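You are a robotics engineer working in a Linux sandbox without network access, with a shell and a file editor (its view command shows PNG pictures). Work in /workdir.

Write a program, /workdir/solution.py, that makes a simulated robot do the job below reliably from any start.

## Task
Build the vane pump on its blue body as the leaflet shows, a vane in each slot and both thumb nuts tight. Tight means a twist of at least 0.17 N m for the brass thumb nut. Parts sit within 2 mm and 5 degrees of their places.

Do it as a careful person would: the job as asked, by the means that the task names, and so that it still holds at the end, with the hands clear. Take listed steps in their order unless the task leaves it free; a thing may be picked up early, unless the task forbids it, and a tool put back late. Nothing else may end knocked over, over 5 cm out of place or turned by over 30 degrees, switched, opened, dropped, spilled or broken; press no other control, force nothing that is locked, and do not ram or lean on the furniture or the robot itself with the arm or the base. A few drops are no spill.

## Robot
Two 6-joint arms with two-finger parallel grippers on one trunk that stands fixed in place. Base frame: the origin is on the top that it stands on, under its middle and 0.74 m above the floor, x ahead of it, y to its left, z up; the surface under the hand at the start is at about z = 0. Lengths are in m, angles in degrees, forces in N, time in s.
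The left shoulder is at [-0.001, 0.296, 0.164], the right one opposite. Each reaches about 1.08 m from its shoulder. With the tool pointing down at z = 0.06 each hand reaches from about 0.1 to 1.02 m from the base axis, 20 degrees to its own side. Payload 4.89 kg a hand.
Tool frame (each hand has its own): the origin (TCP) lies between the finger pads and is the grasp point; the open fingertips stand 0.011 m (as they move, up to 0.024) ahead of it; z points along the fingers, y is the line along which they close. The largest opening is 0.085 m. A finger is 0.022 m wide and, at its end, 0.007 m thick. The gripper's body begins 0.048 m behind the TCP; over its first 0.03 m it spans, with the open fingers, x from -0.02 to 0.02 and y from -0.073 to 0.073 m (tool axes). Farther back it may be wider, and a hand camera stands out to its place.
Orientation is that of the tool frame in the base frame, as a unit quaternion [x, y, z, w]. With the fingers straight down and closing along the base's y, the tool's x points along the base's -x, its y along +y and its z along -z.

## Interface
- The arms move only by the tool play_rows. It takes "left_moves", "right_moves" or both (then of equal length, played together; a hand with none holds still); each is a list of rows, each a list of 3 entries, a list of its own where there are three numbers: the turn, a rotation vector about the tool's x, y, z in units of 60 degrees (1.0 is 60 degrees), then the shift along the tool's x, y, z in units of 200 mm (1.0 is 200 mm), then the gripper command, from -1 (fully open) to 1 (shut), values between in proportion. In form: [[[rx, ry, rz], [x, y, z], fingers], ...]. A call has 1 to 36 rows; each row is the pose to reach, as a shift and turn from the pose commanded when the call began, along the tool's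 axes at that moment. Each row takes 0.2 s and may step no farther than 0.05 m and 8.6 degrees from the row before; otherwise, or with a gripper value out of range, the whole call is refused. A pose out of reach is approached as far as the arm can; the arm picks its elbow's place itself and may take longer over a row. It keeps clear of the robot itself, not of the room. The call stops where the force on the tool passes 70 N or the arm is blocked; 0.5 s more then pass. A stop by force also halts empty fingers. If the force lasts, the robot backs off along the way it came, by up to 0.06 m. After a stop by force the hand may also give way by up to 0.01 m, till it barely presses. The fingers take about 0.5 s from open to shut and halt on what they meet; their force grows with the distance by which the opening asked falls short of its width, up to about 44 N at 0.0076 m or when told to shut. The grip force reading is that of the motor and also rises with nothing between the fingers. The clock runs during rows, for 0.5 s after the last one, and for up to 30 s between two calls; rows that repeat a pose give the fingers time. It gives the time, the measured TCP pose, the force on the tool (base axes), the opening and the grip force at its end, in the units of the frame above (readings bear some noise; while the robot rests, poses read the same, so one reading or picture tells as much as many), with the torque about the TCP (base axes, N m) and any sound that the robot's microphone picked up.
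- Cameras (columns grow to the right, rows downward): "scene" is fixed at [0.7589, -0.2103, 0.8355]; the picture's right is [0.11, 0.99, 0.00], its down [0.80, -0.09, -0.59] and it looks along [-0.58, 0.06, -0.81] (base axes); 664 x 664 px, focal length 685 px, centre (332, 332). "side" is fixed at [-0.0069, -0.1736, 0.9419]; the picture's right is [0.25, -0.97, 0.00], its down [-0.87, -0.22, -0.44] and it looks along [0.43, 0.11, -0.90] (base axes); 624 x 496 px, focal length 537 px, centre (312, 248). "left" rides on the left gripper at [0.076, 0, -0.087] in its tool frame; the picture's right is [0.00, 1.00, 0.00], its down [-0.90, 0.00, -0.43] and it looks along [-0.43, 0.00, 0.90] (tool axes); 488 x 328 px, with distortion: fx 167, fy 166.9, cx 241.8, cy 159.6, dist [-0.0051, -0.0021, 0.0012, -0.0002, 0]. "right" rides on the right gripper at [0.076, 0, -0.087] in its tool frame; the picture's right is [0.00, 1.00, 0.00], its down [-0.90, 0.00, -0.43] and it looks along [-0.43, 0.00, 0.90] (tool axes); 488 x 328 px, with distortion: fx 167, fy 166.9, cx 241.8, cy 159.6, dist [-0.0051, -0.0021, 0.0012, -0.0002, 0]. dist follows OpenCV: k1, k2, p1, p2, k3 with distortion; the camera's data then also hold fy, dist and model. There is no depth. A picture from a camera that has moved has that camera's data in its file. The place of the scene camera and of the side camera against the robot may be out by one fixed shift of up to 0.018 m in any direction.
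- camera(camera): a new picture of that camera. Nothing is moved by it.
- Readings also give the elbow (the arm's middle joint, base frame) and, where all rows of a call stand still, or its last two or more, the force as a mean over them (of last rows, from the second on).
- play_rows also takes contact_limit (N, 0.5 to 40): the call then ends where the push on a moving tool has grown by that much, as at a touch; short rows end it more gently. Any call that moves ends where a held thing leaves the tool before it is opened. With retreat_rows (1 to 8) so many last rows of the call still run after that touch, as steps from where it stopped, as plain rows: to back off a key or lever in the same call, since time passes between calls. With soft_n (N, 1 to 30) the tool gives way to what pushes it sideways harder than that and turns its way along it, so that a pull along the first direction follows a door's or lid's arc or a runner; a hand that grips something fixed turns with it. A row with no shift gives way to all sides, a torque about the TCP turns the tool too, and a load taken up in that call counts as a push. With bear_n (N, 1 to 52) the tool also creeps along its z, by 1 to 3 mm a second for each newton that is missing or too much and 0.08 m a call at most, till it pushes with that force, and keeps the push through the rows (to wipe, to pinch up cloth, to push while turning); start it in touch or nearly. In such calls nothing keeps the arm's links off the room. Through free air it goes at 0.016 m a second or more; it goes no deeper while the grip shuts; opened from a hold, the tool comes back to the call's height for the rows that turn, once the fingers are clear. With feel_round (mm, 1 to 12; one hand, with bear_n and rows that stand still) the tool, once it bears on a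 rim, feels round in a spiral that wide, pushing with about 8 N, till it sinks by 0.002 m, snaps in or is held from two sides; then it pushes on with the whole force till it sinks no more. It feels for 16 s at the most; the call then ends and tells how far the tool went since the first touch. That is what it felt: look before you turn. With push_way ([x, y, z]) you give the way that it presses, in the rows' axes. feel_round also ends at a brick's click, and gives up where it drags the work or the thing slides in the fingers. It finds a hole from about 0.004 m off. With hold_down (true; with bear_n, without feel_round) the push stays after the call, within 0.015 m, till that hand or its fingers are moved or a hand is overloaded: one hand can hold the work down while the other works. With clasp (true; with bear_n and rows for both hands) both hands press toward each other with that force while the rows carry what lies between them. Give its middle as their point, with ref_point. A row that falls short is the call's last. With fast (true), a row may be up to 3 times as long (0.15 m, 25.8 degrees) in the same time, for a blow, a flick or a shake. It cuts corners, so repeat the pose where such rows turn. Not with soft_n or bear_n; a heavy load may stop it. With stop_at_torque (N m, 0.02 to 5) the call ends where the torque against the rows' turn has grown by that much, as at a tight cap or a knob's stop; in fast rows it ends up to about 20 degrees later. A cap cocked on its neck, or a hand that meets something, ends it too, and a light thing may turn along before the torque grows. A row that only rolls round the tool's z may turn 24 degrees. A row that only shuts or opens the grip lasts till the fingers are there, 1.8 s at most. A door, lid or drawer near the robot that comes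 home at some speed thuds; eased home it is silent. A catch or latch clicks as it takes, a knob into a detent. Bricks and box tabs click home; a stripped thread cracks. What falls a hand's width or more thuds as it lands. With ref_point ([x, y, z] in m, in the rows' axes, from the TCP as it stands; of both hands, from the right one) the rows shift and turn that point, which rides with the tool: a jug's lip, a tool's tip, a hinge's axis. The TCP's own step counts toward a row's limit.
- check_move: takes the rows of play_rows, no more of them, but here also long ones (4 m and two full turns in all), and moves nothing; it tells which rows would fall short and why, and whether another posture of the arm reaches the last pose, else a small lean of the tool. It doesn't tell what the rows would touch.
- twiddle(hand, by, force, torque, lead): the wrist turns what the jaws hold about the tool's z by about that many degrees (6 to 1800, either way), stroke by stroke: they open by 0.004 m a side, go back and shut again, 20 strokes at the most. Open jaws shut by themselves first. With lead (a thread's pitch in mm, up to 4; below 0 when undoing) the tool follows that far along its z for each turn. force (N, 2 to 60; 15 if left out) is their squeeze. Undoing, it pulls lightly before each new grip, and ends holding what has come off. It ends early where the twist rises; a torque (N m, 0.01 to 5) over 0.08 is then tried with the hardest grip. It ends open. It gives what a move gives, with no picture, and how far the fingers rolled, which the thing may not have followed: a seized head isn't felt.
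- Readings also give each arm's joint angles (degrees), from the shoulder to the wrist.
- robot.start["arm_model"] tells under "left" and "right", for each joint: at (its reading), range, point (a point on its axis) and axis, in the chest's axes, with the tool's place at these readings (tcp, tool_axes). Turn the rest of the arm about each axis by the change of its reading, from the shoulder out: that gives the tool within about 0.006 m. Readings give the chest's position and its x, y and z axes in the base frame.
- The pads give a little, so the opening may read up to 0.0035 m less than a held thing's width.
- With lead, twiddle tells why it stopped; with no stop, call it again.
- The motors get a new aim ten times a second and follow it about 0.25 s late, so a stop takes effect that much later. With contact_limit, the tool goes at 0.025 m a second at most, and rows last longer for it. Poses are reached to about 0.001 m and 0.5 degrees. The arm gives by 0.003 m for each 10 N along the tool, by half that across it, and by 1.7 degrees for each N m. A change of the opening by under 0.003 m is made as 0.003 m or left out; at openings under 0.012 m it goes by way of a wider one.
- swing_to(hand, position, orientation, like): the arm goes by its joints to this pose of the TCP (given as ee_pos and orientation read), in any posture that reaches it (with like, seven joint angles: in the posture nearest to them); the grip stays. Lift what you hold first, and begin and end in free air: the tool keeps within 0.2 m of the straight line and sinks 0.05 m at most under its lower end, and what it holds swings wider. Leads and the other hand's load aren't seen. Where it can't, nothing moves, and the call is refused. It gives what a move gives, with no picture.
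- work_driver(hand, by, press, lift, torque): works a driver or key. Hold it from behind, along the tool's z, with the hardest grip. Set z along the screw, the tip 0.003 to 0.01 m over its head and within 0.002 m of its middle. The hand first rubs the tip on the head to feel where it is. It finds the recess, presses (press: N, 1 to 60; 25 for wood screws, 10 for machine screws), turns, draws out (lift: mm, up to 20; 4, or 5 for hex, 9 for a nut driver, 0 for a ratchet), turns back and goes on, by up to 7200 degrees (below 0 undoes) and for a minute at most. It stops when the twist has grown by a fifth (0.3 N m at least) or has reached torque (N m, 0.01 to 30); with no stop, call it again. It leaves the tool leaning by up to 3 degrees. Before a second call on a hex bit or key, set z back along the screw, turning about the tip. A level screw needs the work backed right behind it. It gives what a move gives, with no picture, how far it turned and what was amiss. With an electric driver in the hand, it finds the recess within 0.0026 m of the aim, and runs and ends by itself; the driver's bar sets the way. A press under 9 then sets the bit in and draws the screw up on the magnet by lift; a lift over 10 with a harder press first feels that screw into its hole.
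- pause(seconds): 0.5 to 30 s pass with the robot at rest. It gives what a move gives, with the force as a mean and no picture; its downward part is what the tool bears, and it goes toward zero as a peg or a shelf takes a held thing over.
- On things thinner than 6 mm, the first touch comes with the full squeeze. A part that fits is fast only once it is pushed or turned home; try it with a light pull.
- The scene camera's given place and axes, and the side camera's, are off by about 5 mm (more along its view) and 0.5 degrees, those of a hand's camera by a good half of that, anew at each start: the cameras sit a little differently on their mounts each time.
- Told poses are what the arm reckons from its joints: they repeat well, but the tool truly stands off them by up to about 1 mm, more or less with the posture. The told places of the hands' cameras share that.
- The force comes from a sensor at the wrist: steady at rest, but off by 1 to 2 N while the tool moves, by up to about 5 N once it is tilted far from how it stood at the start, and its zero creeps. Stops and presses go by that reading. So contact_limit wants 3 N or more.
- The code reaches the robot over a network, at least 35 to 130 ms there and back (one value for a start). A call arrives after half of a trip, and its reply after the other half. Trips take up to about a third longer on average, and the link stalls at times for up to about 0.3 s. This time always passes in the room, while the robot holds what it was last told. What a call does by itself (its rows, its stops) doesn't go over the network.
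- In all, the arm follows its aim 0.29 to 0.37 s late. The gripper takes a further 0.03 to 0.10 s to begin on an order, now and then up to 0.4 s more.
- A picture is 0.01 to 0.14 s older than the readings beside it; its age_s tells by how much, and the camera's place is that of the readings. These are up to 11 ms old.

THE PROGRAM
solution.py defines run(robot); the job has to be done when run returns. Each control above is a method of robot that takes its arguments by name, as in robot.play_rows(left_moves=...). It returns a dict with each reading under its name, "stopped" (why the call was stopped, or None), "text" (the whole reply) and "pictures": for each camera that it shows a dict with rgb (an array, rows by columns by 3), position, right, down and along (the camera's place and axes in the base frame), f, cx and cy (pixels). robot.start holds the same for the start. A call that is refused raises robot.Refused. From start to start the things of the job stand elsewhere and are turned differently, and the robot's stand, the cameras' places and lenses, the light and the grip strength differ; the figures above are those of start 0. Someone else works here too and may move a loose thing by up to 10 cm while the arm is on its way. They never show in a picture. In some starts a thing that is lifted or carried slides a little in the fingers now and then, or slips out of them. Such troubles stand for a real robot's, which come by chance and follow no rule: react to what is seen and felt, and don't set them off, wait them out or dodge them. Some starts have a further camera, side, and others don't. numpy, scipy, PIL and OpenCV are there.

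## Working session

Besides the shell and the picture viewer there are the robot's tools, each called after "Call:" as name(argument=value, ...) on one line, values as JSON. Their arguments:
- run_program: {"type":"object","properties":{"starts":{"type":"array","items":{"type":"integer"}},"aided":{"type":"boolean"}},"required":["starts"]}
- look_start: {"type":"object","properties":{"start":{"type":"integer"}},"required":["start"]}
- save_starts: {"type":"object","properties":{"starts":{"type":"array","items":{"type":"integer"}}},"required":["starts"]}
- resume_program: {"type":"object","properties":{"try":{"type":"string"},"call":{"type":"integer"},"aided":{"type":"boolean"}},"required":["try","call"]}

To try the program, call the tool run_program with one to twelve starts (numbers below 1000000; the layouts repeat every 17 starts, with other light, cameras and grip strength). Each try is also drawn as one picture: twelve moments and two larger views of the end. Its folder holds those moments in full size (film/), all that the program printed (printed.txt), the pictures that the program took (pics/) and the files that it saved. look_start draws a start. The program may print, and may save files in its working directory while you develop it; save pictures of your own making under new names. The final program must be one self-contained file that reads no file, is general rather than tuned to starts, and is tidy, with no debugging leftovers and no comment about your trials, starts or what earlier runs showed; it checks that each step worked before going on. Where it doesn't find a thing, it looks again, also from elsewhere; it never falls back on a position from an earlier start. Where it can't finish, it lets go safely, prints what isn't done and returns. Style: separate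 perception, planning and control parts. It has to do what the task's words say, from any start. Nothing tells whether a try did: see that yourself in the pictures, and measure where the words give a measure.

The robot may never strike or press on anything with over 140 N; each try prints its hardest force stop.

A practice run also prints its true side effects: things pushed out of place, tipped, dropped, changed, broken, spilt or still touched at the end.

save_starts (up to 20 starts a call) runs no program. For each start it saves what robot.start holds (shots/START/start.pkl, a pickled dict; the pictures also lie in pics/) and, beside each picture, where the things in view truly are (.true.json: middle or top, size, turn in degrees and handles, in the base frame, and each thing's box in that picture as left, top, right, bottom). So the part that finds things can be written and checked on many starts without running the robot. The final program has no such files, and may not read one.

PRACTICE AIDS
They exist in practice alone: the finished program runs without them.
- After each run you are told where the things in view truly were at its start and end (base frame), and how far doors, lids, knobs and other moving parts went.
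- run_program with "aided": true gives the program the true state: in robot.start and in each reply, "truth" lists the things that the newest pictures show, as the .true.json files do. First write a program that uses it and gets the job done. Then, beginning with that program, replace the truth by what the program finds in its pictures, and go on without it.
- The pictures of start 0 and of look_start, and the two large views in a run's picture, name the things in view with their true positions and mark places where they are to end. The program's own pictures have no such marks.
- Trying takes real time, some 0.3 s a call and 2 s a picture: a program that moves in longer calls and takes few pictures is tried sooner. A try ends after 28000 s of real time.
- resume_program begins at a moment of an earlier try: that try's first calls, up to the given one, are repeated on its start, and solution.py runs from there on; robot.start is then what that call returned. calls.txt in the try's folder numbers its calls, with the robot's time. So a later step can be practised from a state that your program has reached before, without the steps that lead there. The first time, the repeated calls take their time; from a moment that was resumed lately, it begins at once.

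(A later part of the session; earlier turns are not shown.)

Call:
run_program(starts=[130,131,132,133,134,135,136,137,138,139,140,141])

```text
start 130: the program ran to its end; ended at 1327 s after 647 calls; force stops 0; side effects: none; picture: runs/060_start130/film.png
truly, at the start (base frame, m): pump dowel middle [0.283, -0.087, 0.029], turned 151.0 degrees; pump dowel middle [0.237, -0.171, 0.029], turned 151.0 degrees; hex drive shaft middle [0.26, -0.129, 0.053], turned -119.0 degrees; slotted rotor middle [0.367, 0.142, 0.013], turned -156.0 degrees; carbon vane middle [0.208, -0.045, 0.018], turned -119.0 degrees; carbon vane middle [0.185, -0.087, 0.018], turned -119.0 degrees; carbon vane middle [0.162, -0.129, 0.018], turned -119.0 degrees; carbon vane middle [0.241, -0.064, 0.018], turned -119.0 degrees; carbon vane middle [0.218, -0.106, 0.018], turned -119.0 degrees; carbon vane middle [0.195, -0.148, 0.018], turned -119.0 degrees; black cam ring middle [0.119, 0.168, 0.013], turned 132.0 degrees; pump cover middle [0.352, 0.403, 0.013], turned 62.0 degrees; brass thumb nut middle [0.44, -0.049, 0.011], turned 157.0 degrees; brass thumb nut middle [0.485, -0.11, 0.011], turned 158.0 degrees; vane pump leaflet middle [0.603, 0.184, 0.133], turned -91.0 degrees; bright steel gear middle [0.35, -0.34, 0.006], turned -91.0 degrees
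truly, at the end (base frame, m): pump dowel middle [0.333, 0.07, 0.05], turned 180.0 degrees; pump dowel middle [0.253, 0.029, 0.05], turned 180.0 degrees; hex drive shaft middle [0.29, 0.055, 0.056], turned -91.0 degrees; slotted rotor middle [0.29, 0.055, 0.053], turned -150.0 degrees; carbon vane middle [0.29, 0.074, 0.053], turned -90.0 degrees; carbon vane middle [0.273, 0.065, 0.053], turned 150.0 degrees; carbon vane middle [0.274, 0.045, 0.053], turned -150.0 degrees; carbon vane middle [0.29, 0.034, 0.053], turned -90.0 degrees; carbon vane middle [0.307, 0.045, 0.053], turned 149.0 degrees; carbon vane middle [0.308, 0.065, 0.053], turned -150.0 degrees; black cam ring middle [0.293, 0.055, 0.053], turned -90.0 degrees; pump cover middle [0.293, 0.054, 0.079], turned -90.0 degrees; brass thumb nut middle [0.306, 0.012, 0.086], turned 175.0 degrees; brass thumb nut middle [0.274, 0.098, 0.086], turned -147.0 degrees; vane holder middle [0.225, -0.109, 0.007], turned -119.0 degrees; vane pump leaflet middle [0.603, 0.184, 0.133], turned -91.0 degrees
thumb nut 2: the thumb nut isn't between the fingers.
The pump is built and both thumb nuts are tight.

start 131: the program ran to its end; ended at 1301 s after 630 calls; force stops 0; side effects: none; picture: runs/060_start131/film.png
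truly, at the start (base frame, m): pump dowel middle [0.214, -0.06, 0.029], turned -178.0 degrees; pump dowel middle [0.218, -0.156, 0.029], turned -178.0 degrees; hex drive shaft middle [0.216, -0.108, 0.053], turned -88.0 degrees; slotted rotor middle [0.375, 0.147, 0.013], turned -158.0 degrees; carbon vane middle [0.128, -0.063, 0.018], turned -88.0 degrees; carbon vane middle [0.13, -0.111, 0.018], turned -88.0 degrees; carbon vane middle [0.132, -0.159, 0.018], turned -88.0 degrees; carbon vane middle [0.166, -0.062, 0.018], turned -88.0 degrees; carbon vane middle [0.168, -0.11, 0.018], turned -88.0 degrees; carbon vane middle [0.17, -0.158, 0.018], turned -88.0 degrees; black cam ring middle [0.3, 0.321, 0.013], turned 160.0 degrees; pump cover middle [0.126, 0.11, 0.013], turned -177.0 degrees; brass thumb nut middle [0.338, -0.141, 0.011], turned 41.0 degrees; brass thumb nut middle [0.401, -0.222, 0.011], turned -46.0 degrees; vane pump leaflet middle [0.591, -0.065, 0.133], turned -98.0 degrees; bright steel gear middle [0.35, -0.34, 0.006], turned -91.0 degrees
truly, at the end (base frame, m): pump dowel middle [0.253, 0.029, 0.05], turned -180.0 degrees; hex drive shaft middle [0.29, 0.055, 0.056], turned -90.0 degrees; slotted rotor middle [0.29, 0.055, 0.053], turned -90.0 degrees; black cam ring middle [0.293, 0.055, 0.053], turned -90.0 degrees; pump cover middle [0.293, 0.056, 0.079], turned -90.0 degrees; brass thumb nut middle [0.274, 0.098, 0.086], turned 62.0 degrees; brass thumb nut middle [0.306, 0.012, 0.086], turned -13.0 degrees; vane holder middle [0.177, -0.109, 0.007], turned -88.0 degrees; vane pump leaflet middle [0.591, -0.065, 0.133], turned -98.0 degrees
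The pump is built and both thumb nuts are tight.

start 132: the program ran to its end; ended at 1447 s after 749 calls; force stops 0; side effects: none; picture: runs/060_start132/film.png
truly, at the start (base frame, m): pump dowel middle [0.444, -0.144, 0.029], turned 178.0 degrees; pump dowel middle [0.44, -0.24, 0.029], turned 178.0 degrees; hex drive shaft middle [0.442, -0.192, 0.053], turned -92.0 degrees; slotted rotor middle [0.396, 0.091, 0.013], turned 159.0 degrees; carbon vane middle [0.358, -0.141, 0.018], turned -92.0 degrees; carbon vane middle [0.356, -0.189, 0.018], turned -92.0 degrees; carbon vane middle [0.354, -0.237, 0.018], turned -92.0 degrees; carbon vane middle [0.396, -0.142, 0.018], turned -92.0 degrees; carbon vane middle [0.394, -0.19, 0.018], turned -92.0 degrees; carbon vane middle [0.392, -0.238, 0.018], turned -92.0 degrees; black cam ring middle [0.219, 0.064, 0.013], turned 7.0 degrees; pump cover middle [0.345, 0.212, 0.013], turned 88.0 degrees; brass thumb nut middle [0.195, -0.155, 0.011], turned -24.0 degrees; brass thumb nut middle [0.456, 0.005, 0.011], turned 34.0 degrees; vane pump leaflet middle [0.609, 0.01, 0.133], turned -83.0 degrees; change gear leaflet middle [0.588, -0.685, 0.133], turned -90.0 degrees
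truly, at the end (base frame, m): pump dowel middle [0.333, -0.029, 0.05], turned 150.0 degrees; pump dowel middle [0.253, -0.071, 0.05], turned 150.0 degrees; hex drive shaft middle [0.29, -0.045, 0.056], turned -30.0 degrees; slotted rotor middle [0.29, -0.045, 0.053], turned -150.0 degrees; carbon vane middle [0.29, -0.024, 0.053], turned -88.0 degrees; carbon vane middle [0.273, -0.035, 0.053], turned 150.0 degrees; carbon vane middle [0.272, -0.055, 0.053], turned -150.0 degrees; carbon vane middle [0.29, -0.064, 0.053], turned -90.0 degrees; carbon vane middle [0.307, -0.054, 0.053], turned 150.0 degrees; carbon vane middle [0.308, -0.034, 0.053], turned -149.0 degrees; black cam ring middle [0.293, -0.045, 0.053], turned -90.0 degrees; pump cover middle [0.293, -0.045, 0.079], turned -90.0 degrees; brass thumb nut middle [0.274, -0.002, 0.086], turned -4.0 degrees; brass thumb nut middle [0.306, -0.088, 0.086], turned 48.0 degrees; vane holder middle [0.402, -0.19, 0.007], turned -92.0 degrees; vane pump leaflet middle [0.609, 0.01, 0.133], turned -83.0 degrees
vane 1: the part slipped from the fingers.
The pump is built and both thumb nuts are tight.

start 133: the program ran to its end; ended at 1589 s after 788 calls; force stops 0; side effects: none; picture: runs/060_start133/film.png
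truly, at the start (base frame, m): pump dowel middle [0.251, -0.205, 0.029], turned -160.0 degrees; pump dowel middle [0.285, -0.295, 0.029], turned -160.0 degrees; hex drive shaft middle [0.268, -0.25, 0.053], turned -70.0 degrees; slotted rotor middle [0.085, 0.27, 0.013], turned -143.0 degrees; carbon vane middle [0.17, -0.235, 0.018], turned -70.0 degrees; carbon vane middle [0.187, -0.28, 0.018], turned -70.0 degrees; carbon vane middle [0.206, -0.222, 0.018], turned -70.0 degrees; carbon vane middle [0.223, -0.267, 0.018], turned -70.0 degrees; carbon vane middle [0.24, -0.312, 0.018], turned -70.0 degrees; black cam ring middle [0.367, 0.307, 0.013], turned -48.0 degrees; pump cover middle [0.2, 0.105, 0.013], turned 103.0 degrees; brass thumb nut middle [0.174, -0.104, 0.011], turned 20.0 degrees; brass thumb nut middle [0.384, -0.302, 0.011], turned -62.0 degrees; change gear leaflet middle [0.589, -0.685, 0.133], turned -90.0 degrees; vane pump leaflet middle [0.564, -0.012, 0.133], turned -75.0 degrees; brown fiber gear middle [0.35, -0.53, 0.006], turned -88.0 degrees
truly, at the end (base frame, m): pump dowel middle [0.333, -0.029, 0.05], turned 150.0 degrees; pump dowel middle [0.253, -0.071, 0.05], turned -90.0 degrees; hex drive shaft middle [0.29, -0.045, 0.056], turned -30.0 degrees; slotted rotor middle [0.29, -0.045, 0.053], turned -150.0 degrees; carbon vane middle [0.273, -0.055, 0.053], turned 30.0 degrees; carbon vane middle [0.29, -0.025, 0.053], turned -90.0 degrees; carbon vane middle [0.291, -0.064, 0.053], turned -90.0 degrees; carbon vane middle [0.307, -0.055, 0.053], turned -30.0 degrees; carbon vane middle [0.307, -0.035, 0.053], turned 30.0 degrees; black cam ring middle [0.293, -0.045, 0.053], turned -90.0 degrees; pump cover middle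 [0.293, -0.045, 0.079], turned -90.0 degrees; brass thumb nut middle [0.306, -0.088, 0.086], turned 10.0 degrees; brass thumb nut middle [0.274, -0.002, 0.086], turned -133.0 degrees; vane pump leaflet middle [0.564, -0.012, 0.133], turned -75.0 degrees; vane holder middle [0.231, -0.264, 0.007], turned -70.0 degrees
cam ring: the cam ring isn't between the fingers.
vane 4: the part slipped from the fingers.
The pump is built and both thumb nuts are tight.

start 134: the program ran to its end; ended at 1417 s after 692 calls; force stops 0; side effects: none; picture: runs/060_start134/film.png
truly, at the start (base frame, m): pump dowel middle [0.258, -0.112, 0.029], turned 168.0 degrees; pump dowel middle [0.237, -0.206, 0.029], turned 168.0 degrees; hex drive shaft middle [0.248, -0.159, 0.053], turned -102.0 degrees; slotted rotor middle [0.105, 0.121, 0.013], turned 10.0 degrees; carbon vane middle [0.174, -0.093, 0.018], turned -102.0 degrees; carbon vane middle [0.164, -0.14, 0.018], turned -102.0 degrees; carbon vane middle [0.153, -0.187, 0.018], turned -102.0 degrees; carbon vane middle [0.211, -0.102, 0.018], turned -102.0 degrees; carbon vane middle [0.201, -0.148, 0.018], turned -102.0 degrees; carbon vane middle [0.19, -0.195, 0.018], turned -102.0 degrees; black cam ring middle [0.146, 0.273, 0.013], turned 56.0 degrees; pump cover middle [0.365, 0.167, 0.013], turned -131.0 degrees; brass thumb nut middle [0.45, -0.063, 0.011], turned -67.0 degrees; brass thumb nut middle [0.377, 0.057, 0.011], turned -78.0 degrees; vane pump leaflet middle [0.61, 0.088, 0.133], turned -95.0 degrees; change gear leaflet middle [0.588, -0.585, 0.133], turned -90.0 degrees
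truly, at the end (base frame, m): pump dowel middle [0.333, 0.071, 0.05], turned 180.0 degrees; pump dowel middle [0.253, 0.029, 0.05], turned 180.0 degrees; hex drive shaft middle [0.29, 0.055, 0.056], turned -90.0 degrees; slotted rotor middle [0.29, 0.055, 0.053], turned -30.0 degrees; carbon vane middle [0.29, 0.075, 0.053], turned -90.0 degrees; carbon vane middle [0.272, 0.066, 0.053], turned 150.0 degrees; carbon vane middle [0.272, 0.045, 0.053], turned -150.0 degrees; carbon vane middle [0.29, 0.035, 0.053], turned -90.0 degrees; carbon vane middle [0.306, 0.046, 0.053], turned 150.0 degrees; carbon vane middle [0.308, 0.065, 0.053], turned -150.0 degrees; black cam ring middle [0.293, 0.055, 0.053], turned -90.0 degrees; pump cover middle [0.293, 0.055, 0.079], turned -90.0 degrees; brass thumb nut middle [0.306, 0.012, 0.086], turned -51.0 degrees; brass thumb nut middle [0.274, 0.098, 0.086], turned -30.0 degrees; vane holder middle [0.209, -0.15, 0.007], turned -102.0 degrees; vane pump leaflet middle [0.61, 0.088, 0.133], turned -95.0 degrees
cam ring: the fingers met something beside the cam ring.
The pump is built and both thumb nuts are tight.

start 135: the program ran to its end; ended at 4616 s after 1891 calls; force stops 0; side effects: none; picture: runs/060_start135/film.png
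truly, at the start (base frame, m): pump dowel middle [0.265, -0.096, 0.029], turned 158.0 degrees; pump dowel middle [0.229, -0.185, 0.029], turned 158.0 degrees; hex drive shaft middle [0.247, -0.141, 0.053], turned -112.0 degrees; slotted rotor middle [0.211, 0.142, 0.013], turned -134.0 degrees; carbon vane middle [0.185, -0.064, 0.018], turned -112.0 degrees; carbon vane middle [0.167, -0.108, 0.018], turned -112.0 degrees; carbon vane middle [0.149, -0.153, 0.018], turned -112.0 degrees; carbon vane middle [0.22, -0.078, 0.018], turned -112.0 degrees; carbon vane middle [0.203, -0.123, 0.018], turned -112.0 degrees; carbon vane middle [0.185, -0.167, 0.018], turned -112.0 degrees; black cam ring middle [0.265, 0.353, 0.013], turned 103.0 degrees; pump cover middle [0.4, 0.155, 0.013], turned -101.0 degrees; brass thumb nut middle [0.375, 0.012, 0.011], turned -134.0 degrees; brass thumb nut middle [0.402, -0.199, 0.011], turned 21.0 degrees; vane pump leaflet middle [0.597, 0.053, 0.133], turned -91.0 degrees; change gear leaflet middle [0.589, -0.585, 0.133], turned -90.0 degrees
truly, at the end (base frame, m): pump dowel middle [0.333, 0.07, 0.05], turned 180.0 degrees; pump dowel middle [0.253, 0.029, 0.05], turned -180.0 degrees; hex drive shaft middle [0.29, 0.055, 0.056], turned -92.0 degrees; slotted rotor middle [0.29, 0.055, 0.053], turned -92.0 degrees; carbon vane middle [0.185, -0.064, 0.018], turned -112.0 degrees; carbon vane middle [0.167, -0.108, 0.018], turned -112.0 degrees; carbon vane middle [0.22, -0.078, 0.018], turned -112.0 degrees; carbon vane middle [0.202, -0.123, 0.018], turned -112.0 degrees; carbon vane middle [0.184, -0.167, 0.018], turned -112.0 degrees; black cam ring middle [0.293, 0.055, 0.053], turned -90.0 degrees; pump cover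 middle [0.4, 0.155, 0.013], turned -101.0 degrees; brass thumb nut middle [0.375, 0.012, 0.011], turned -134.0 degrees; brass thumb nut middle [0.402, -0.199, 0.011], turned 21.0 degrees; vane pump leaflet middle [0.642, 0.012, 0.133], turned -99.0 degrees
rotor: the part slipped from the fingers.
rotor: the rotor is out of reach.
rotor: the rotor is out of reach.
rotor: the rotor is out of reach.
rotor: the rotor is out of reach.
rotor: the fingers met something beside the rotor.
rotor: the rotor is out of reach.
rotor: the fingers met something beside the rotor.
rotor: the fingers met something beside the rotor.
rotor: the fingers met something beside the rotor.
rotor: the fingers met something beside the rotor.
rotor: the fingers met something beside the rotor.
rotor: the fingers met something beside the rotor.
rotor: the fingers met something beside the rotor.
rotor: the fingers met something beside the rotor.
rotor: the fingers met something beside the rotor.
rotor: the fingers met something beside the rotor.
rotor: the fingers met something beside the rotor.
rotor: the fingers met something beside the rotor.
rotor: the fingers met something beside the rotor.
rotor: the fingers met something beside the rotor.
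rotor: the fingers met something beside the rotor.
rotor: the fingers met something beside the rotor.
rotor: the fingers met something beside the rotor.
Stopped: the rotor couldn't be fitted. Not done: rotor, vane 1, vane 2, vane 3, vane 4, vane 5, vane 6, cover, thumb nut 1, thumb nut 2.

start 136: the program ran to its end; ended at 1385 s after 675 calls; force stops 0; side effects: none; picture: runs/060_start136/film.png
truly, at the start (base frame, m): pump dowel middle [0.374, -0.203, 0.029], turned 159.0 degrees; pump dowel middle [0.34, -0.293, 0.029], turned 159.0 degrees; hex drive shaft middle [0.357, -0.248, 0.053], turned -111.0 degrees; slotted rotor middle [0.313, 0.189, 0.013], turned 164.0 degrees; carbon vane middle [0.294, -0.173, 0.018], turned -111.0 degrees; carbon vane middle [0.277, -0.218, 0.018], turned -111.0 degrees; carbon vane middle [0.26, -0.263, 0.018], turned -111.0 degrees; carbon vane middle [0.329, -0.186, 0.018], turned -111.0 degrees; carbon vane middle [0.312, -0.231, 0.018], turned -111.0 degrees; carbon vane middle [0.295, -0.276, 0.018], turned -111.0 degrees; black cam ring middle [0.153, 0.052, 0.013], turned 166.0 degrees; pump cover middle [0.419, 0.072, 0.013], turned 28.0 degrees; brass thumb nut middle [0.299, 0.094, 0.011], turned -134.0 degrees; brass thumb nut middle [0.256, -0.362, 0.011], turned -28.0 degrees; vane pump leaflet middle [0.628, -0.084, 0.133], turned -89.0 degrees; change gear leaflet middle [0.589, -0.685, 0.133], turned -90.0 degrees
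truly, at the end (base frame, m): pump dowel middle [0.333, -0.029, 0.05], turned 150.0 degrees; pump dowel middle [0.253, -0.071, 0.05], turned 150.0 degrees; hex drive shaft middle [0.29, -0.045, 0.056], turned -90.0 degrees; slotted rotor middle [0.29, -0.045, 0.053], turned 150.0 degrees; carbon vane middle [0.29, -0.025, 0.053], turned -90.0 degrees; carbon vane middle [0.273, -0.035, 0.053], turned 151.0 degrees; carbon vane middle [0.273, -0.055, 0.053], turned -148.0 degrees; carbon vane middle [0.29, -0.065, 0.053], turned -90.0 degrees; carbon vane middle [0.307, -0.055, 0.053], turned 150.0 degrees; carbon vane middle [0.307, -0.035, 0.053], turned -151.0 degrees; black cam ring middle [0.293, -0.045, 0.053], turned -90.0 degrees; pump cover middle [0.293, -0.045, 0.079], turned -90.0 degrees; brass thumb nut middle [0.306, -0.088, 0.086], turned -172.0 degrees; brass thumb nut middle [0.274, -0.002, 0.086], turned 9.0 degrees; vane holder middle [0.32, -0.234, 0.007], turned -111.0 degrees; vane pump leaflet middle [0.628, -0.084, 0.133], turned -89.0 degrees
thumb nut 2: the thumb nut isn't between the fingers.
The pump is built and both thumb nuts are tight.

start 137: the program ran to its end; ended at 1240 s after 618 calls; force stops 0; side effects: none; picture: runs/060_start137/film.png
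truly, at the start (base frame, m): pump dowel middle [0.357, -0.162, 0.029], turned 174.0 degrees; pump dowel middle [0.348, -0.257, 0.029], turned 174.0 degrees; hex drive shaft middle [0.353, -0.209, 0.053], turned -96.0 degrees; slotted rotor middle [0.181, 0.24, 0.013], turned 112.0 degrees; carbon vane middle [0.272, -0.153, 0.018], turned -96.0 degrees; carbon vane middle [0.267, -0.2, 0.018], turned -96.0 degrees; carbon vane middle [0.262, -0.248, 0.018], turned -96.0 degrees; carbon vane middle [0.31, -0.157, 0.018], turned -96.0 degrees; carbon vane middle [0.305, -0.204, 0.018], turned -96.0 degrees; carbon vane middle [0.3, -0.252, 0.018], turned -96.0 degrees; black cam ring middle [0.28, 0.082, 0.013], turned -87.0 degrees; pump cover middle [0.413, 0.153, 0.013], turned -105.0 degrees; brass thumb nut middle [0.243, -0.322, 0.011], turned -144.0 degrees; brass thumb nut middle [0.464, -0.133, 0.011], turned 158.0 degrees; change gear leaflet middle [0.589, -0.685, 0.133], turned -90.0 degrees; brown fiber gear middle [0.35, -0.53, 0.006], turned -88.0 degrees
truly, at the end (base frame, m): pump dowel middle [0.333, -0.029, 0.05], turned 150.0 degrees; pump dowel middle [0.253, -0.071, 0.05], turned 150.0 degrees; hex drive shaft middle [0.29, -0.045, 0.056], turned -91.0 degrees; slotted rotor middle [0.29, -0.045, 0.053], turned 90.0 degrees; carbon vane middle [0.29, -0.025, 0.053], turned -88.0 degrees; carbon vane middle [0.273, -0.035, 0.053], turned 151.0 degrees; carbon vane middle [0.273, -0.055, 0.053], turned -150.0 degrees; carbon vane middle [0.29, -0.065, 0.053], turned -90.0 degrees; carbon vane middle [0.308, -0.055, 0.053], turned 150.0 degrees; carbon vane middle [0.307, -0.034, 0.053], turned -149.0 degrees; black cam ring middle [0.293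, -0.045, 0.053], turned -90.0 degrees; pump cover middle [0.293, -0.045, 0.079], turned -90.0 degrees; brass thumb nut middle [0.274, -0.002, 0.086], turned -151.0 degrees; brass thumb nut middle [0.306, -0.088, 0.086], turned -179.0 degrees; vane holder middle [0.313, -0.205, 0.007], turned -96.0 degrees; vane pump leaflet middle [0.607, -0.061, 0.133], turned -88.0 degrees
The pump is built and both thumb nuts are tight.

start 138: the program ran to its end; ended at 1754 s after 823 calls; force stops 0; side effects: none; picture: runs/060_start138/film.png
truly, at the start (base frame, m): pump dowel middle [0.259, 0.056, 0.029], turned 176.0 degrees; pump dowel middle [0.253, -0.039, 0.029], turned 176.0 degrees; hex drive shaft middle [0.256, 0.008, 0.053], turned -94.0 degrees; slotted rotor middle [0.243, 0.382, 0.013], turned -116.0 degrees; carbon vane middle [0.173, 0.062, 0.018], turned -94.0 degrees; carbon vane middle [0.17, 0.014, 0.018], turned -94.0 degrees; carbon vane middle [0.167, -0.034, 0.018], turned -94.0 degrees; carbon vane middle [0.211, 0.06, 0.018], turned -94.0 degrees; carbon vane middle [0.208, 0.012, 0.018], turned -94.0 degrees; carbon vane middle [0.205, -0.036, 0.018], turned -94.0 degrees; black cam ring middle [0.057, 0.161, 0.013], turned 45.0 degrees; pump cover middle [0.395, 0.309, 0.013], turned -149.0 degrees; brass thumb nut middle [0.383, 0.195, 0.011], turned -46.0 degrees; brass thumb nut middle [0.434, -0.053, 0.011], turned -8.0 degrees; vane pump leaflet middle [0.61, 0.197, 0.133], turned -84.0 degrees; bright steel gear middle [0.35, -0.24, 0.006], turned -91.0 degrees
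truly, at the end (base frame, m): pump dowel middle [0.333, 0.17, 0.05], turned 180.0 degrees; pump dowel middle [0.253, 0.129, 0.05], turned -180.0 degrees; hex drive shaft middle [0.29, 0.155, 0.056], turned -88.0 degrees; slotted rotor middle [0.29, 0.155, 0.053], turned -150.0 degrees; carbon vane middle [0.29, 0.175, 0.053], turned -90.0 degrees; carbon vane middle [0.272, 0.165, 0.053], turned 152.0 degrees; carbon vane middle [0.273, 0.145, 0.053], turned 30.0 degrees; carbon vane middle [0.29, 0.136, 0.053], turned -90.0 degrees; carbon vane middle [0.308, 0.144, 0.053], turned 150.0 degrees; carbon vane middle [0.308, 0.165, 0.053], turned -150.0 degrees; black cam ring middle [0.292, 0.155, 0.053], turned -90.0 degrees; pump cover middle [0.292, 0.155, 0.079], turned -90.0 degrees; brass thumb nut middle [0.274, 0.198, 0.086], turned 11.0 degrees; brass thumb nut middle [0.306, 0.112, 0.086], turned 40.0 degrees; vane holder middle [0.216, 0.011, 0.007], turned -94.0 degrees; vane pump leaflet middle [0.61, 0.197, 0.133], turned -84.0 degrees
cam ring: the cam ring doesn't go in.
rotor: the rotor isn't between the fingers.
vane 6: the part slipped from the fingers.
vane 6: the fingers met something beside the vane.
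thumb nut 2: the part slipped from the fingers.
The pump is built and both thumb nuts are tight.

start 139: the program ran to its end; ended at 1697 s after 912 calls; force stops 0; side effects: none; picture: runs/060_start139/film.png
truly, at the start (base frame, m): pump dowel middle [0.288, 0.358, 0.029], turned 157.0 degrees; pump dowel middle [0.251, 0.269, 0.029], turned 157.0 degrees; hex drive shaft middle [0.269, 0.314, 0.053], turned -113.0 degrees; slotted rotor middle [0.167, 0.891, 0.013], turned 115.0 degrees; carbon vane middle [0.209, 0.391, 0.018], turned -113.0 degrees; carbon vane middle [0.19, 0.347, 0.018], turned -113.0 degrees; carbon vane middle [0.172, 0.303, 0.018], turned -113.0 degrees; carbon vane middle [0.244, 0.377, 0.018], turned -113.0 degrees; carbon vane middle [0.225, 0.332, 0.018], turned -113.0 degrees; carbon vane middle [0.206, 0.288, 0.018], turned -113.0 degrees; black cam ring middle [0.05, 0.663, 0.013], turned 64.0 degrees; pump cover middle [0.376, 0.775, 0.013], turned -67.0 degrees; brass thumb nut middle [0.224, 0.653, 0.011], turned -42.0 degrees; brass thumb nut middle [0.374, 0.554, 0.011], turned -36.0 degrees; change gear leaflet middle [0.589, -0.085, 0.133], turned -90.0 degrees; brown fiber gear middle [0.35, 0.07, 0.006], turned -88.0 degrees
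truly, at the end (base frame, m): pump dowel middle [0.333, 0.57, 0.05], turned -180.0 degrees; pump dowel middle [0.253, 0.529, 0.05], turned 175.0 degrees; hex drive shaft middle [0.29, 0.555, 0.056], turned -30.0 degrees; slotted rotor middle [0.29, 0.554, 0.053], turned 90.0 degrees; carbon vane middle [0.29, 0.574, 0.053], turned -90.0 degrees; carbon vane middle [0.273, 0.564, 0.053], turned -30.0 degrees; carbon vane middle [0.273, 0.544, 0.053], turned -151.0 degrees; carbon vane middle [0.29, 0.534, 0.053], turned -90.0 degrees; carbon vane middle [0.307, 0.544, 0.053], turned 150.0 degrees; carbon vane middle [0.306, 0.564, 0.053], turned -150.0 degrees; black cam ring middle [0.293, 0.555, 0.053], turned -90.0 degrees; pump cover middle [0.293, 0.555, 0.079], turned -90.0 degrees; brass thumb nut middle [0.306, 0.512, 0.086], turned -80.0 degrees; brass thumb nut middle [0.275, 0.598, 0.086], turned 17.0 degrees; vane holder middle [0.233, 0.329, 0.007], turned -113.0 degrees; vane pump leaflet middle [0.628, 0.604, 0.133], turned -88.0 degrees
The pump is built and both thumb nuts are tight.

start 140: the program ran to its end; ended at 1522 s after 756 calls; force stops 0; side effects: none; picture: runs/060_start140/film.png
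truly, at the start (base frame, m): pump dowel middle [0.373, -0.087, 0.029], turned -174.0 degrees; pump dowel middle [0.383, -0.182, 0.029], turned -174.0 degrees; hex drive shaft middle [0.378, -0.134, 0.053], turned -84.0 degrees; slotted rotor middle [0.182, 0.321, 0.013], turned 159.0 degrees; carbon vane middle [0.288, -0.096, 0.018], turned -84.0 degrees; carbon vane middle [0.293, -0.144, 0.018], turned -84.0 degrees; carbon vane middle [0.298, -0.191, 0.018], turned -84.0 degrees; carbon vane middle [0.325, -0.092, 0.018], turned -84.0 degrees; carbon vane middle [0.331, -0.14, 0.018], turned -84.0 degrees; carbon vane middle [0.336, -0.187, 0.018], turned -84.0 degrees; black cam ring middle [0.126, 0.113, 0.013], turned -77.0 degrees; pump cover middle [0.352, 0.152, 0.013], turned -124.0 degrees; brass thumb nut middle [0.231, -0.175, 0.011], turned 26.0 degrees; brass thumb nut middle [0.447, -0.227, 0.011], turned 127.0 degrees; vane pump leaflet middle [0.579, 0.035, 0.133], turned -91.0 degrees; change gear leaflet middle [0.539, -0.635, 0.133], turned -90.0 degrees
truly, at the end (base frame, m): pump dowel middle [0.283, 0.021, 0.05], turned -180.0 degrees; pump dowel middle [0.203, -0.021, 0.05], turned 180.0 degrees; hex drive shaft middle [0.24, 0.005, 0.056], turned -30.0 degrees; slotted rotor middle [0.239, 0.005, 0.053], turned 90.0 degrees; carbon vane middle [0.24, 0.025, 0.053], turned -90.0 degrees; carbon vane middle [0.222, 0.015, 0.053], turned 150.0 degrees; carbon vane middle [0.222, -0.005, 0.053], turned -150.0 degrees; carbon vane middle [0.239, -0.015, 0.053], turned -91.0 degrees; carbon vane middle [0.256, -0.005, 0.053], turned 150.0 degrees; carbon vane middle [0.256, 0.015, 0.053], turned -150.0 degrees; black cam ring middle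 [0.243, 0.005, 0.053], turned -90.0 degrees; pump cover middle [0.243, 0.005, 0.079], turned -90.0 degrees; brass thumb nut middle [0.224, 0.048, 0.086], turned 48.0 degrees; brass thumb nut middle [0.256, -0.038, 0.086], turned 145.0 degrees; vane holder middle [0.338, -0.139, 0.007], turned -84.0 degrees; vane pump leaflet middle [0.579, 0.035, 0.133], turned -91.0 degrees
vane 6: the part slipped from the fingers.
vane 6: the part slipped from the fingers.
thumb nut 1: the thumb nut isn't between the fingers.
The pump is built and both thumb nuts are tight.

start 141: the program ran to its end; ended at 1355 s after 653 calls; force stops 0; side effects: none; picture: runs/060_start141/film.png
truly, at the start (base frame, m): pump dowel middle [0.287, -0.086, 0.029], turned -172.0 degrees; pump dowel middle [0.3, -0.181, 0.029], turned -172.0 degrees; hex drive shaft middle [0.294, -0.134, 0.053], turned -82.0 degrees; slotted rotor middle [0.182, 0.287, 0.013], turned -169.0 degrees; carbon vane middle [0.202, -0.098, 0.018], turned -82.0 degrees; carbon vane middle [0.209, -0.146, 0.018], turned -82.0 degrees; carbon vane middle [0.215, -0.193, 0.018], turned -82.0 degrees; carbon vane middle [0.239, -0.093, 0.018], turned -82.0 degrees; carbon vane middle [0.246, -0.14, 0.018], turned -82.0 degrees; carbon vane middle [0.253, -0.188, 0.018], turned -82.0 degrees; black cam ring middle [0.153, 0.033, 0.013], turned -119.0 degrees; pump cover middle [0.34, 0.249, 0.013], turned 109.0 degrees; brass thumb nut middle [0.384, 0.019, 0.011], turned -103.0 degrees; brass thumb nut middle [0.311, -0.268, 0.011], turned -124.0 degrees; vane pump leaflet middle [0.596, 0.079, 0.133], turned -92.0 degrees; change gear leaflet middle [0.588, -0.585, 0.133], turned -90.0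 degrees
truly, at the end (base frame, m): pump dowel middle [0.253, 0.029, 0.05], turned 180.0 degrees; hex drive shaft middle [0.29, 0.055, 0.056], turned -90.0 degrees; slotted rotor middle [0.29, 0.055, 0.053], turned -150.0 degrees; carbon vane middle [0.307, 0.065, 0.053], turned -150.0 degrees; black cam ring middle [0.292, 0.055, 0.053], turned -90.0 degrees; pump cover middle [0.292, 0.055, 0.079], turned -90.0 degrees; brass thumb nut middle [0.306, 0.012, 0.086], turned -93.0 degrees; brass thumb nut middle [0.274, 0.098, 0.086], turned -76.0 degrees; vane holder middle [0.254, -0.139, 0.007], turned -82.0 degrees; vane pump leaflet middle [0.596, 0.079, 0.133], turned -92.0 degrees
The pump is built and both thumb nuts are tight.
```

View /workdir/runs/060_start135/film.png

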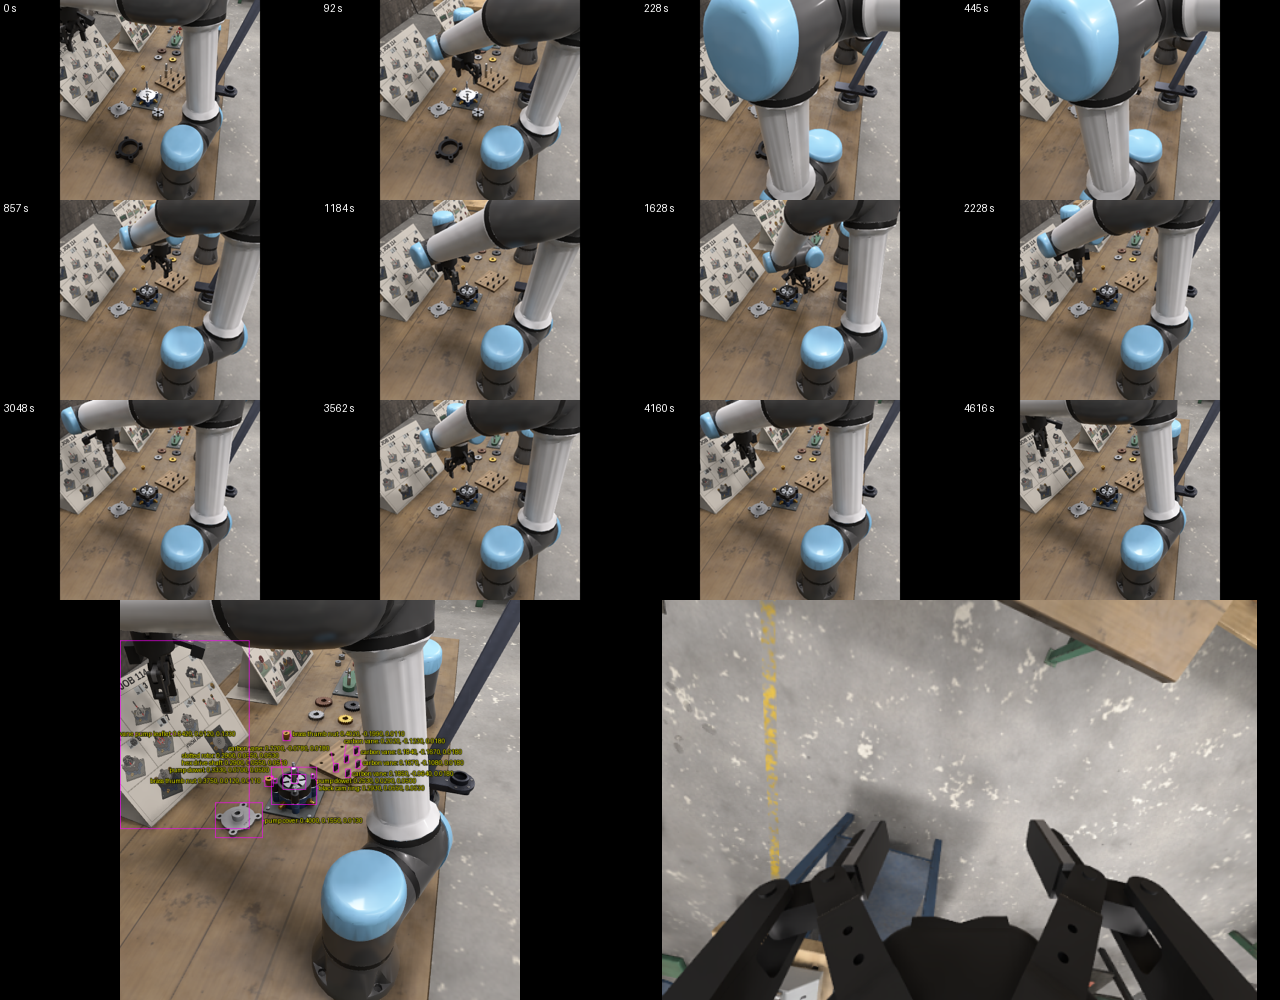

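```bash
cd /workdir/runs/060_start135 && ls | head -20; ls pics | wc -l; ls film; sed -n 150,260p calls.txt | awk '{printf "%s:%s:%s ", $1, $2, substr($4,1,3)}'; ls pics | sed -n 40,70p | tr '\n' ' '
```

```text
calls.txt
film
film.png
pics
printed.txt
solution.py
780
00_0s.png
01_92s.png
02_228s.png
03_445s.png
04_857s.png
05_1184s.png
06_1628s.png
07_2228s.png
08_3048s.png
09_3562s.png
10_4160s.png
11_4616s.png
150:239.8:pla 151:242.5:pla 152:242.6:cam 153:246.6:pla 154:246.7:cam 155:249.4:pla 156:250.5:pla 157:252.3:pla 158:254.0:pla 159:256.4:pla 160:260.6:pla 161:261.9:pla 162:263.1:pla 163:264.2:pla 164:265.4:pla 165:266.5:pla 166:267.9:pla 167:269.1:pla 168:270.2:pla 169:271.4:pla 170:272.5:pla 171:273.7:pla 172:274.8:pla 173:276.0:pla 174:277.1:pla 175:278.3:pla 176:279.4:pla 177:280.6:pla 178:282.0:pla 179:283.5:pla 180:285.3:pla 181:285.6:che 182:286.8:pla 183:288.7:pla 184:291.3:pla 185:292.4:pla 186:293.6:pla 187:294.8:pla 188:295.9:pla 189:297.1:pla 190:298.2:pla 191:299.4:pla 192:300.5:pla 193:301.7:pla 194:302.9:pla 195:304.0:pla 196:305.2:pla 197:306.3:pla 198:307.5:pla 199:308.6:pla 200:309.8:pla 201:310.9:pla 202:312.1:pla 203:313.3:pla 204:314.4:pla 205:315.6:pla 206:316.7:pla 207:317.9:pla 208:319.0:pla 209:320.2:pla 210:321.6:pla 211:322.9:pla 212:324.5:pla 213:324.5:cam 214:324.7:che 215:326.0:pla 216:328.4:pla 217:328.5:cam 218:331.9:pla 219:333.1:pla 220:334.8:pla 221:336.6:pla 222:338.9:pla 223:343.3:pla 224:344.7:pla 225:348.4:pla 226:349.6:pla 227:351.1:pla 228:351.5:che 229:352.6:pla 230:354.6:pla 231:356.2:pla 232:357.3:pla 233:358.5:pla 234:359.6:pla 235:360.8:pla 236:361.9:pla 237:363.1:pla 238:364.4:pla 239:365.6:pla 240:367.2:pla 241:367.2:cam 242:367.4:che 243:370.3:pla 244:370.4:cam 245:376.4:pla 246:376.4:cam 247:379.1:pla 248:380.9:pla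 249:381.0:cam 250:382.8:pla 251:384.5:pla 252:389.5:pla 253:391.6:pla 254:393.6:pla 255:393.7:cam 256:395.1:pla 257:396.5:pla 258:399.2:pla 259:401.2:pla 260:408.1:pla 064_left.png 067_left.json 067_left.png 071_left.json 071_left.png 074_left.json 074_left.png 085_right.json 085_right.png 088_right.json 088_right.png 092_right.json 092_right.png 095_right.json 095_right.png 098_right.json 098_right.png 1001_left.json 1001_left.png 1004_left.json 1004_left.png 1008_left.json 1008_left.png 1012_left.json 1012_left.png 1016_left.json 1016_left.png 101_right.json 101_right.png 1020_left.json 1020_left.png 
```

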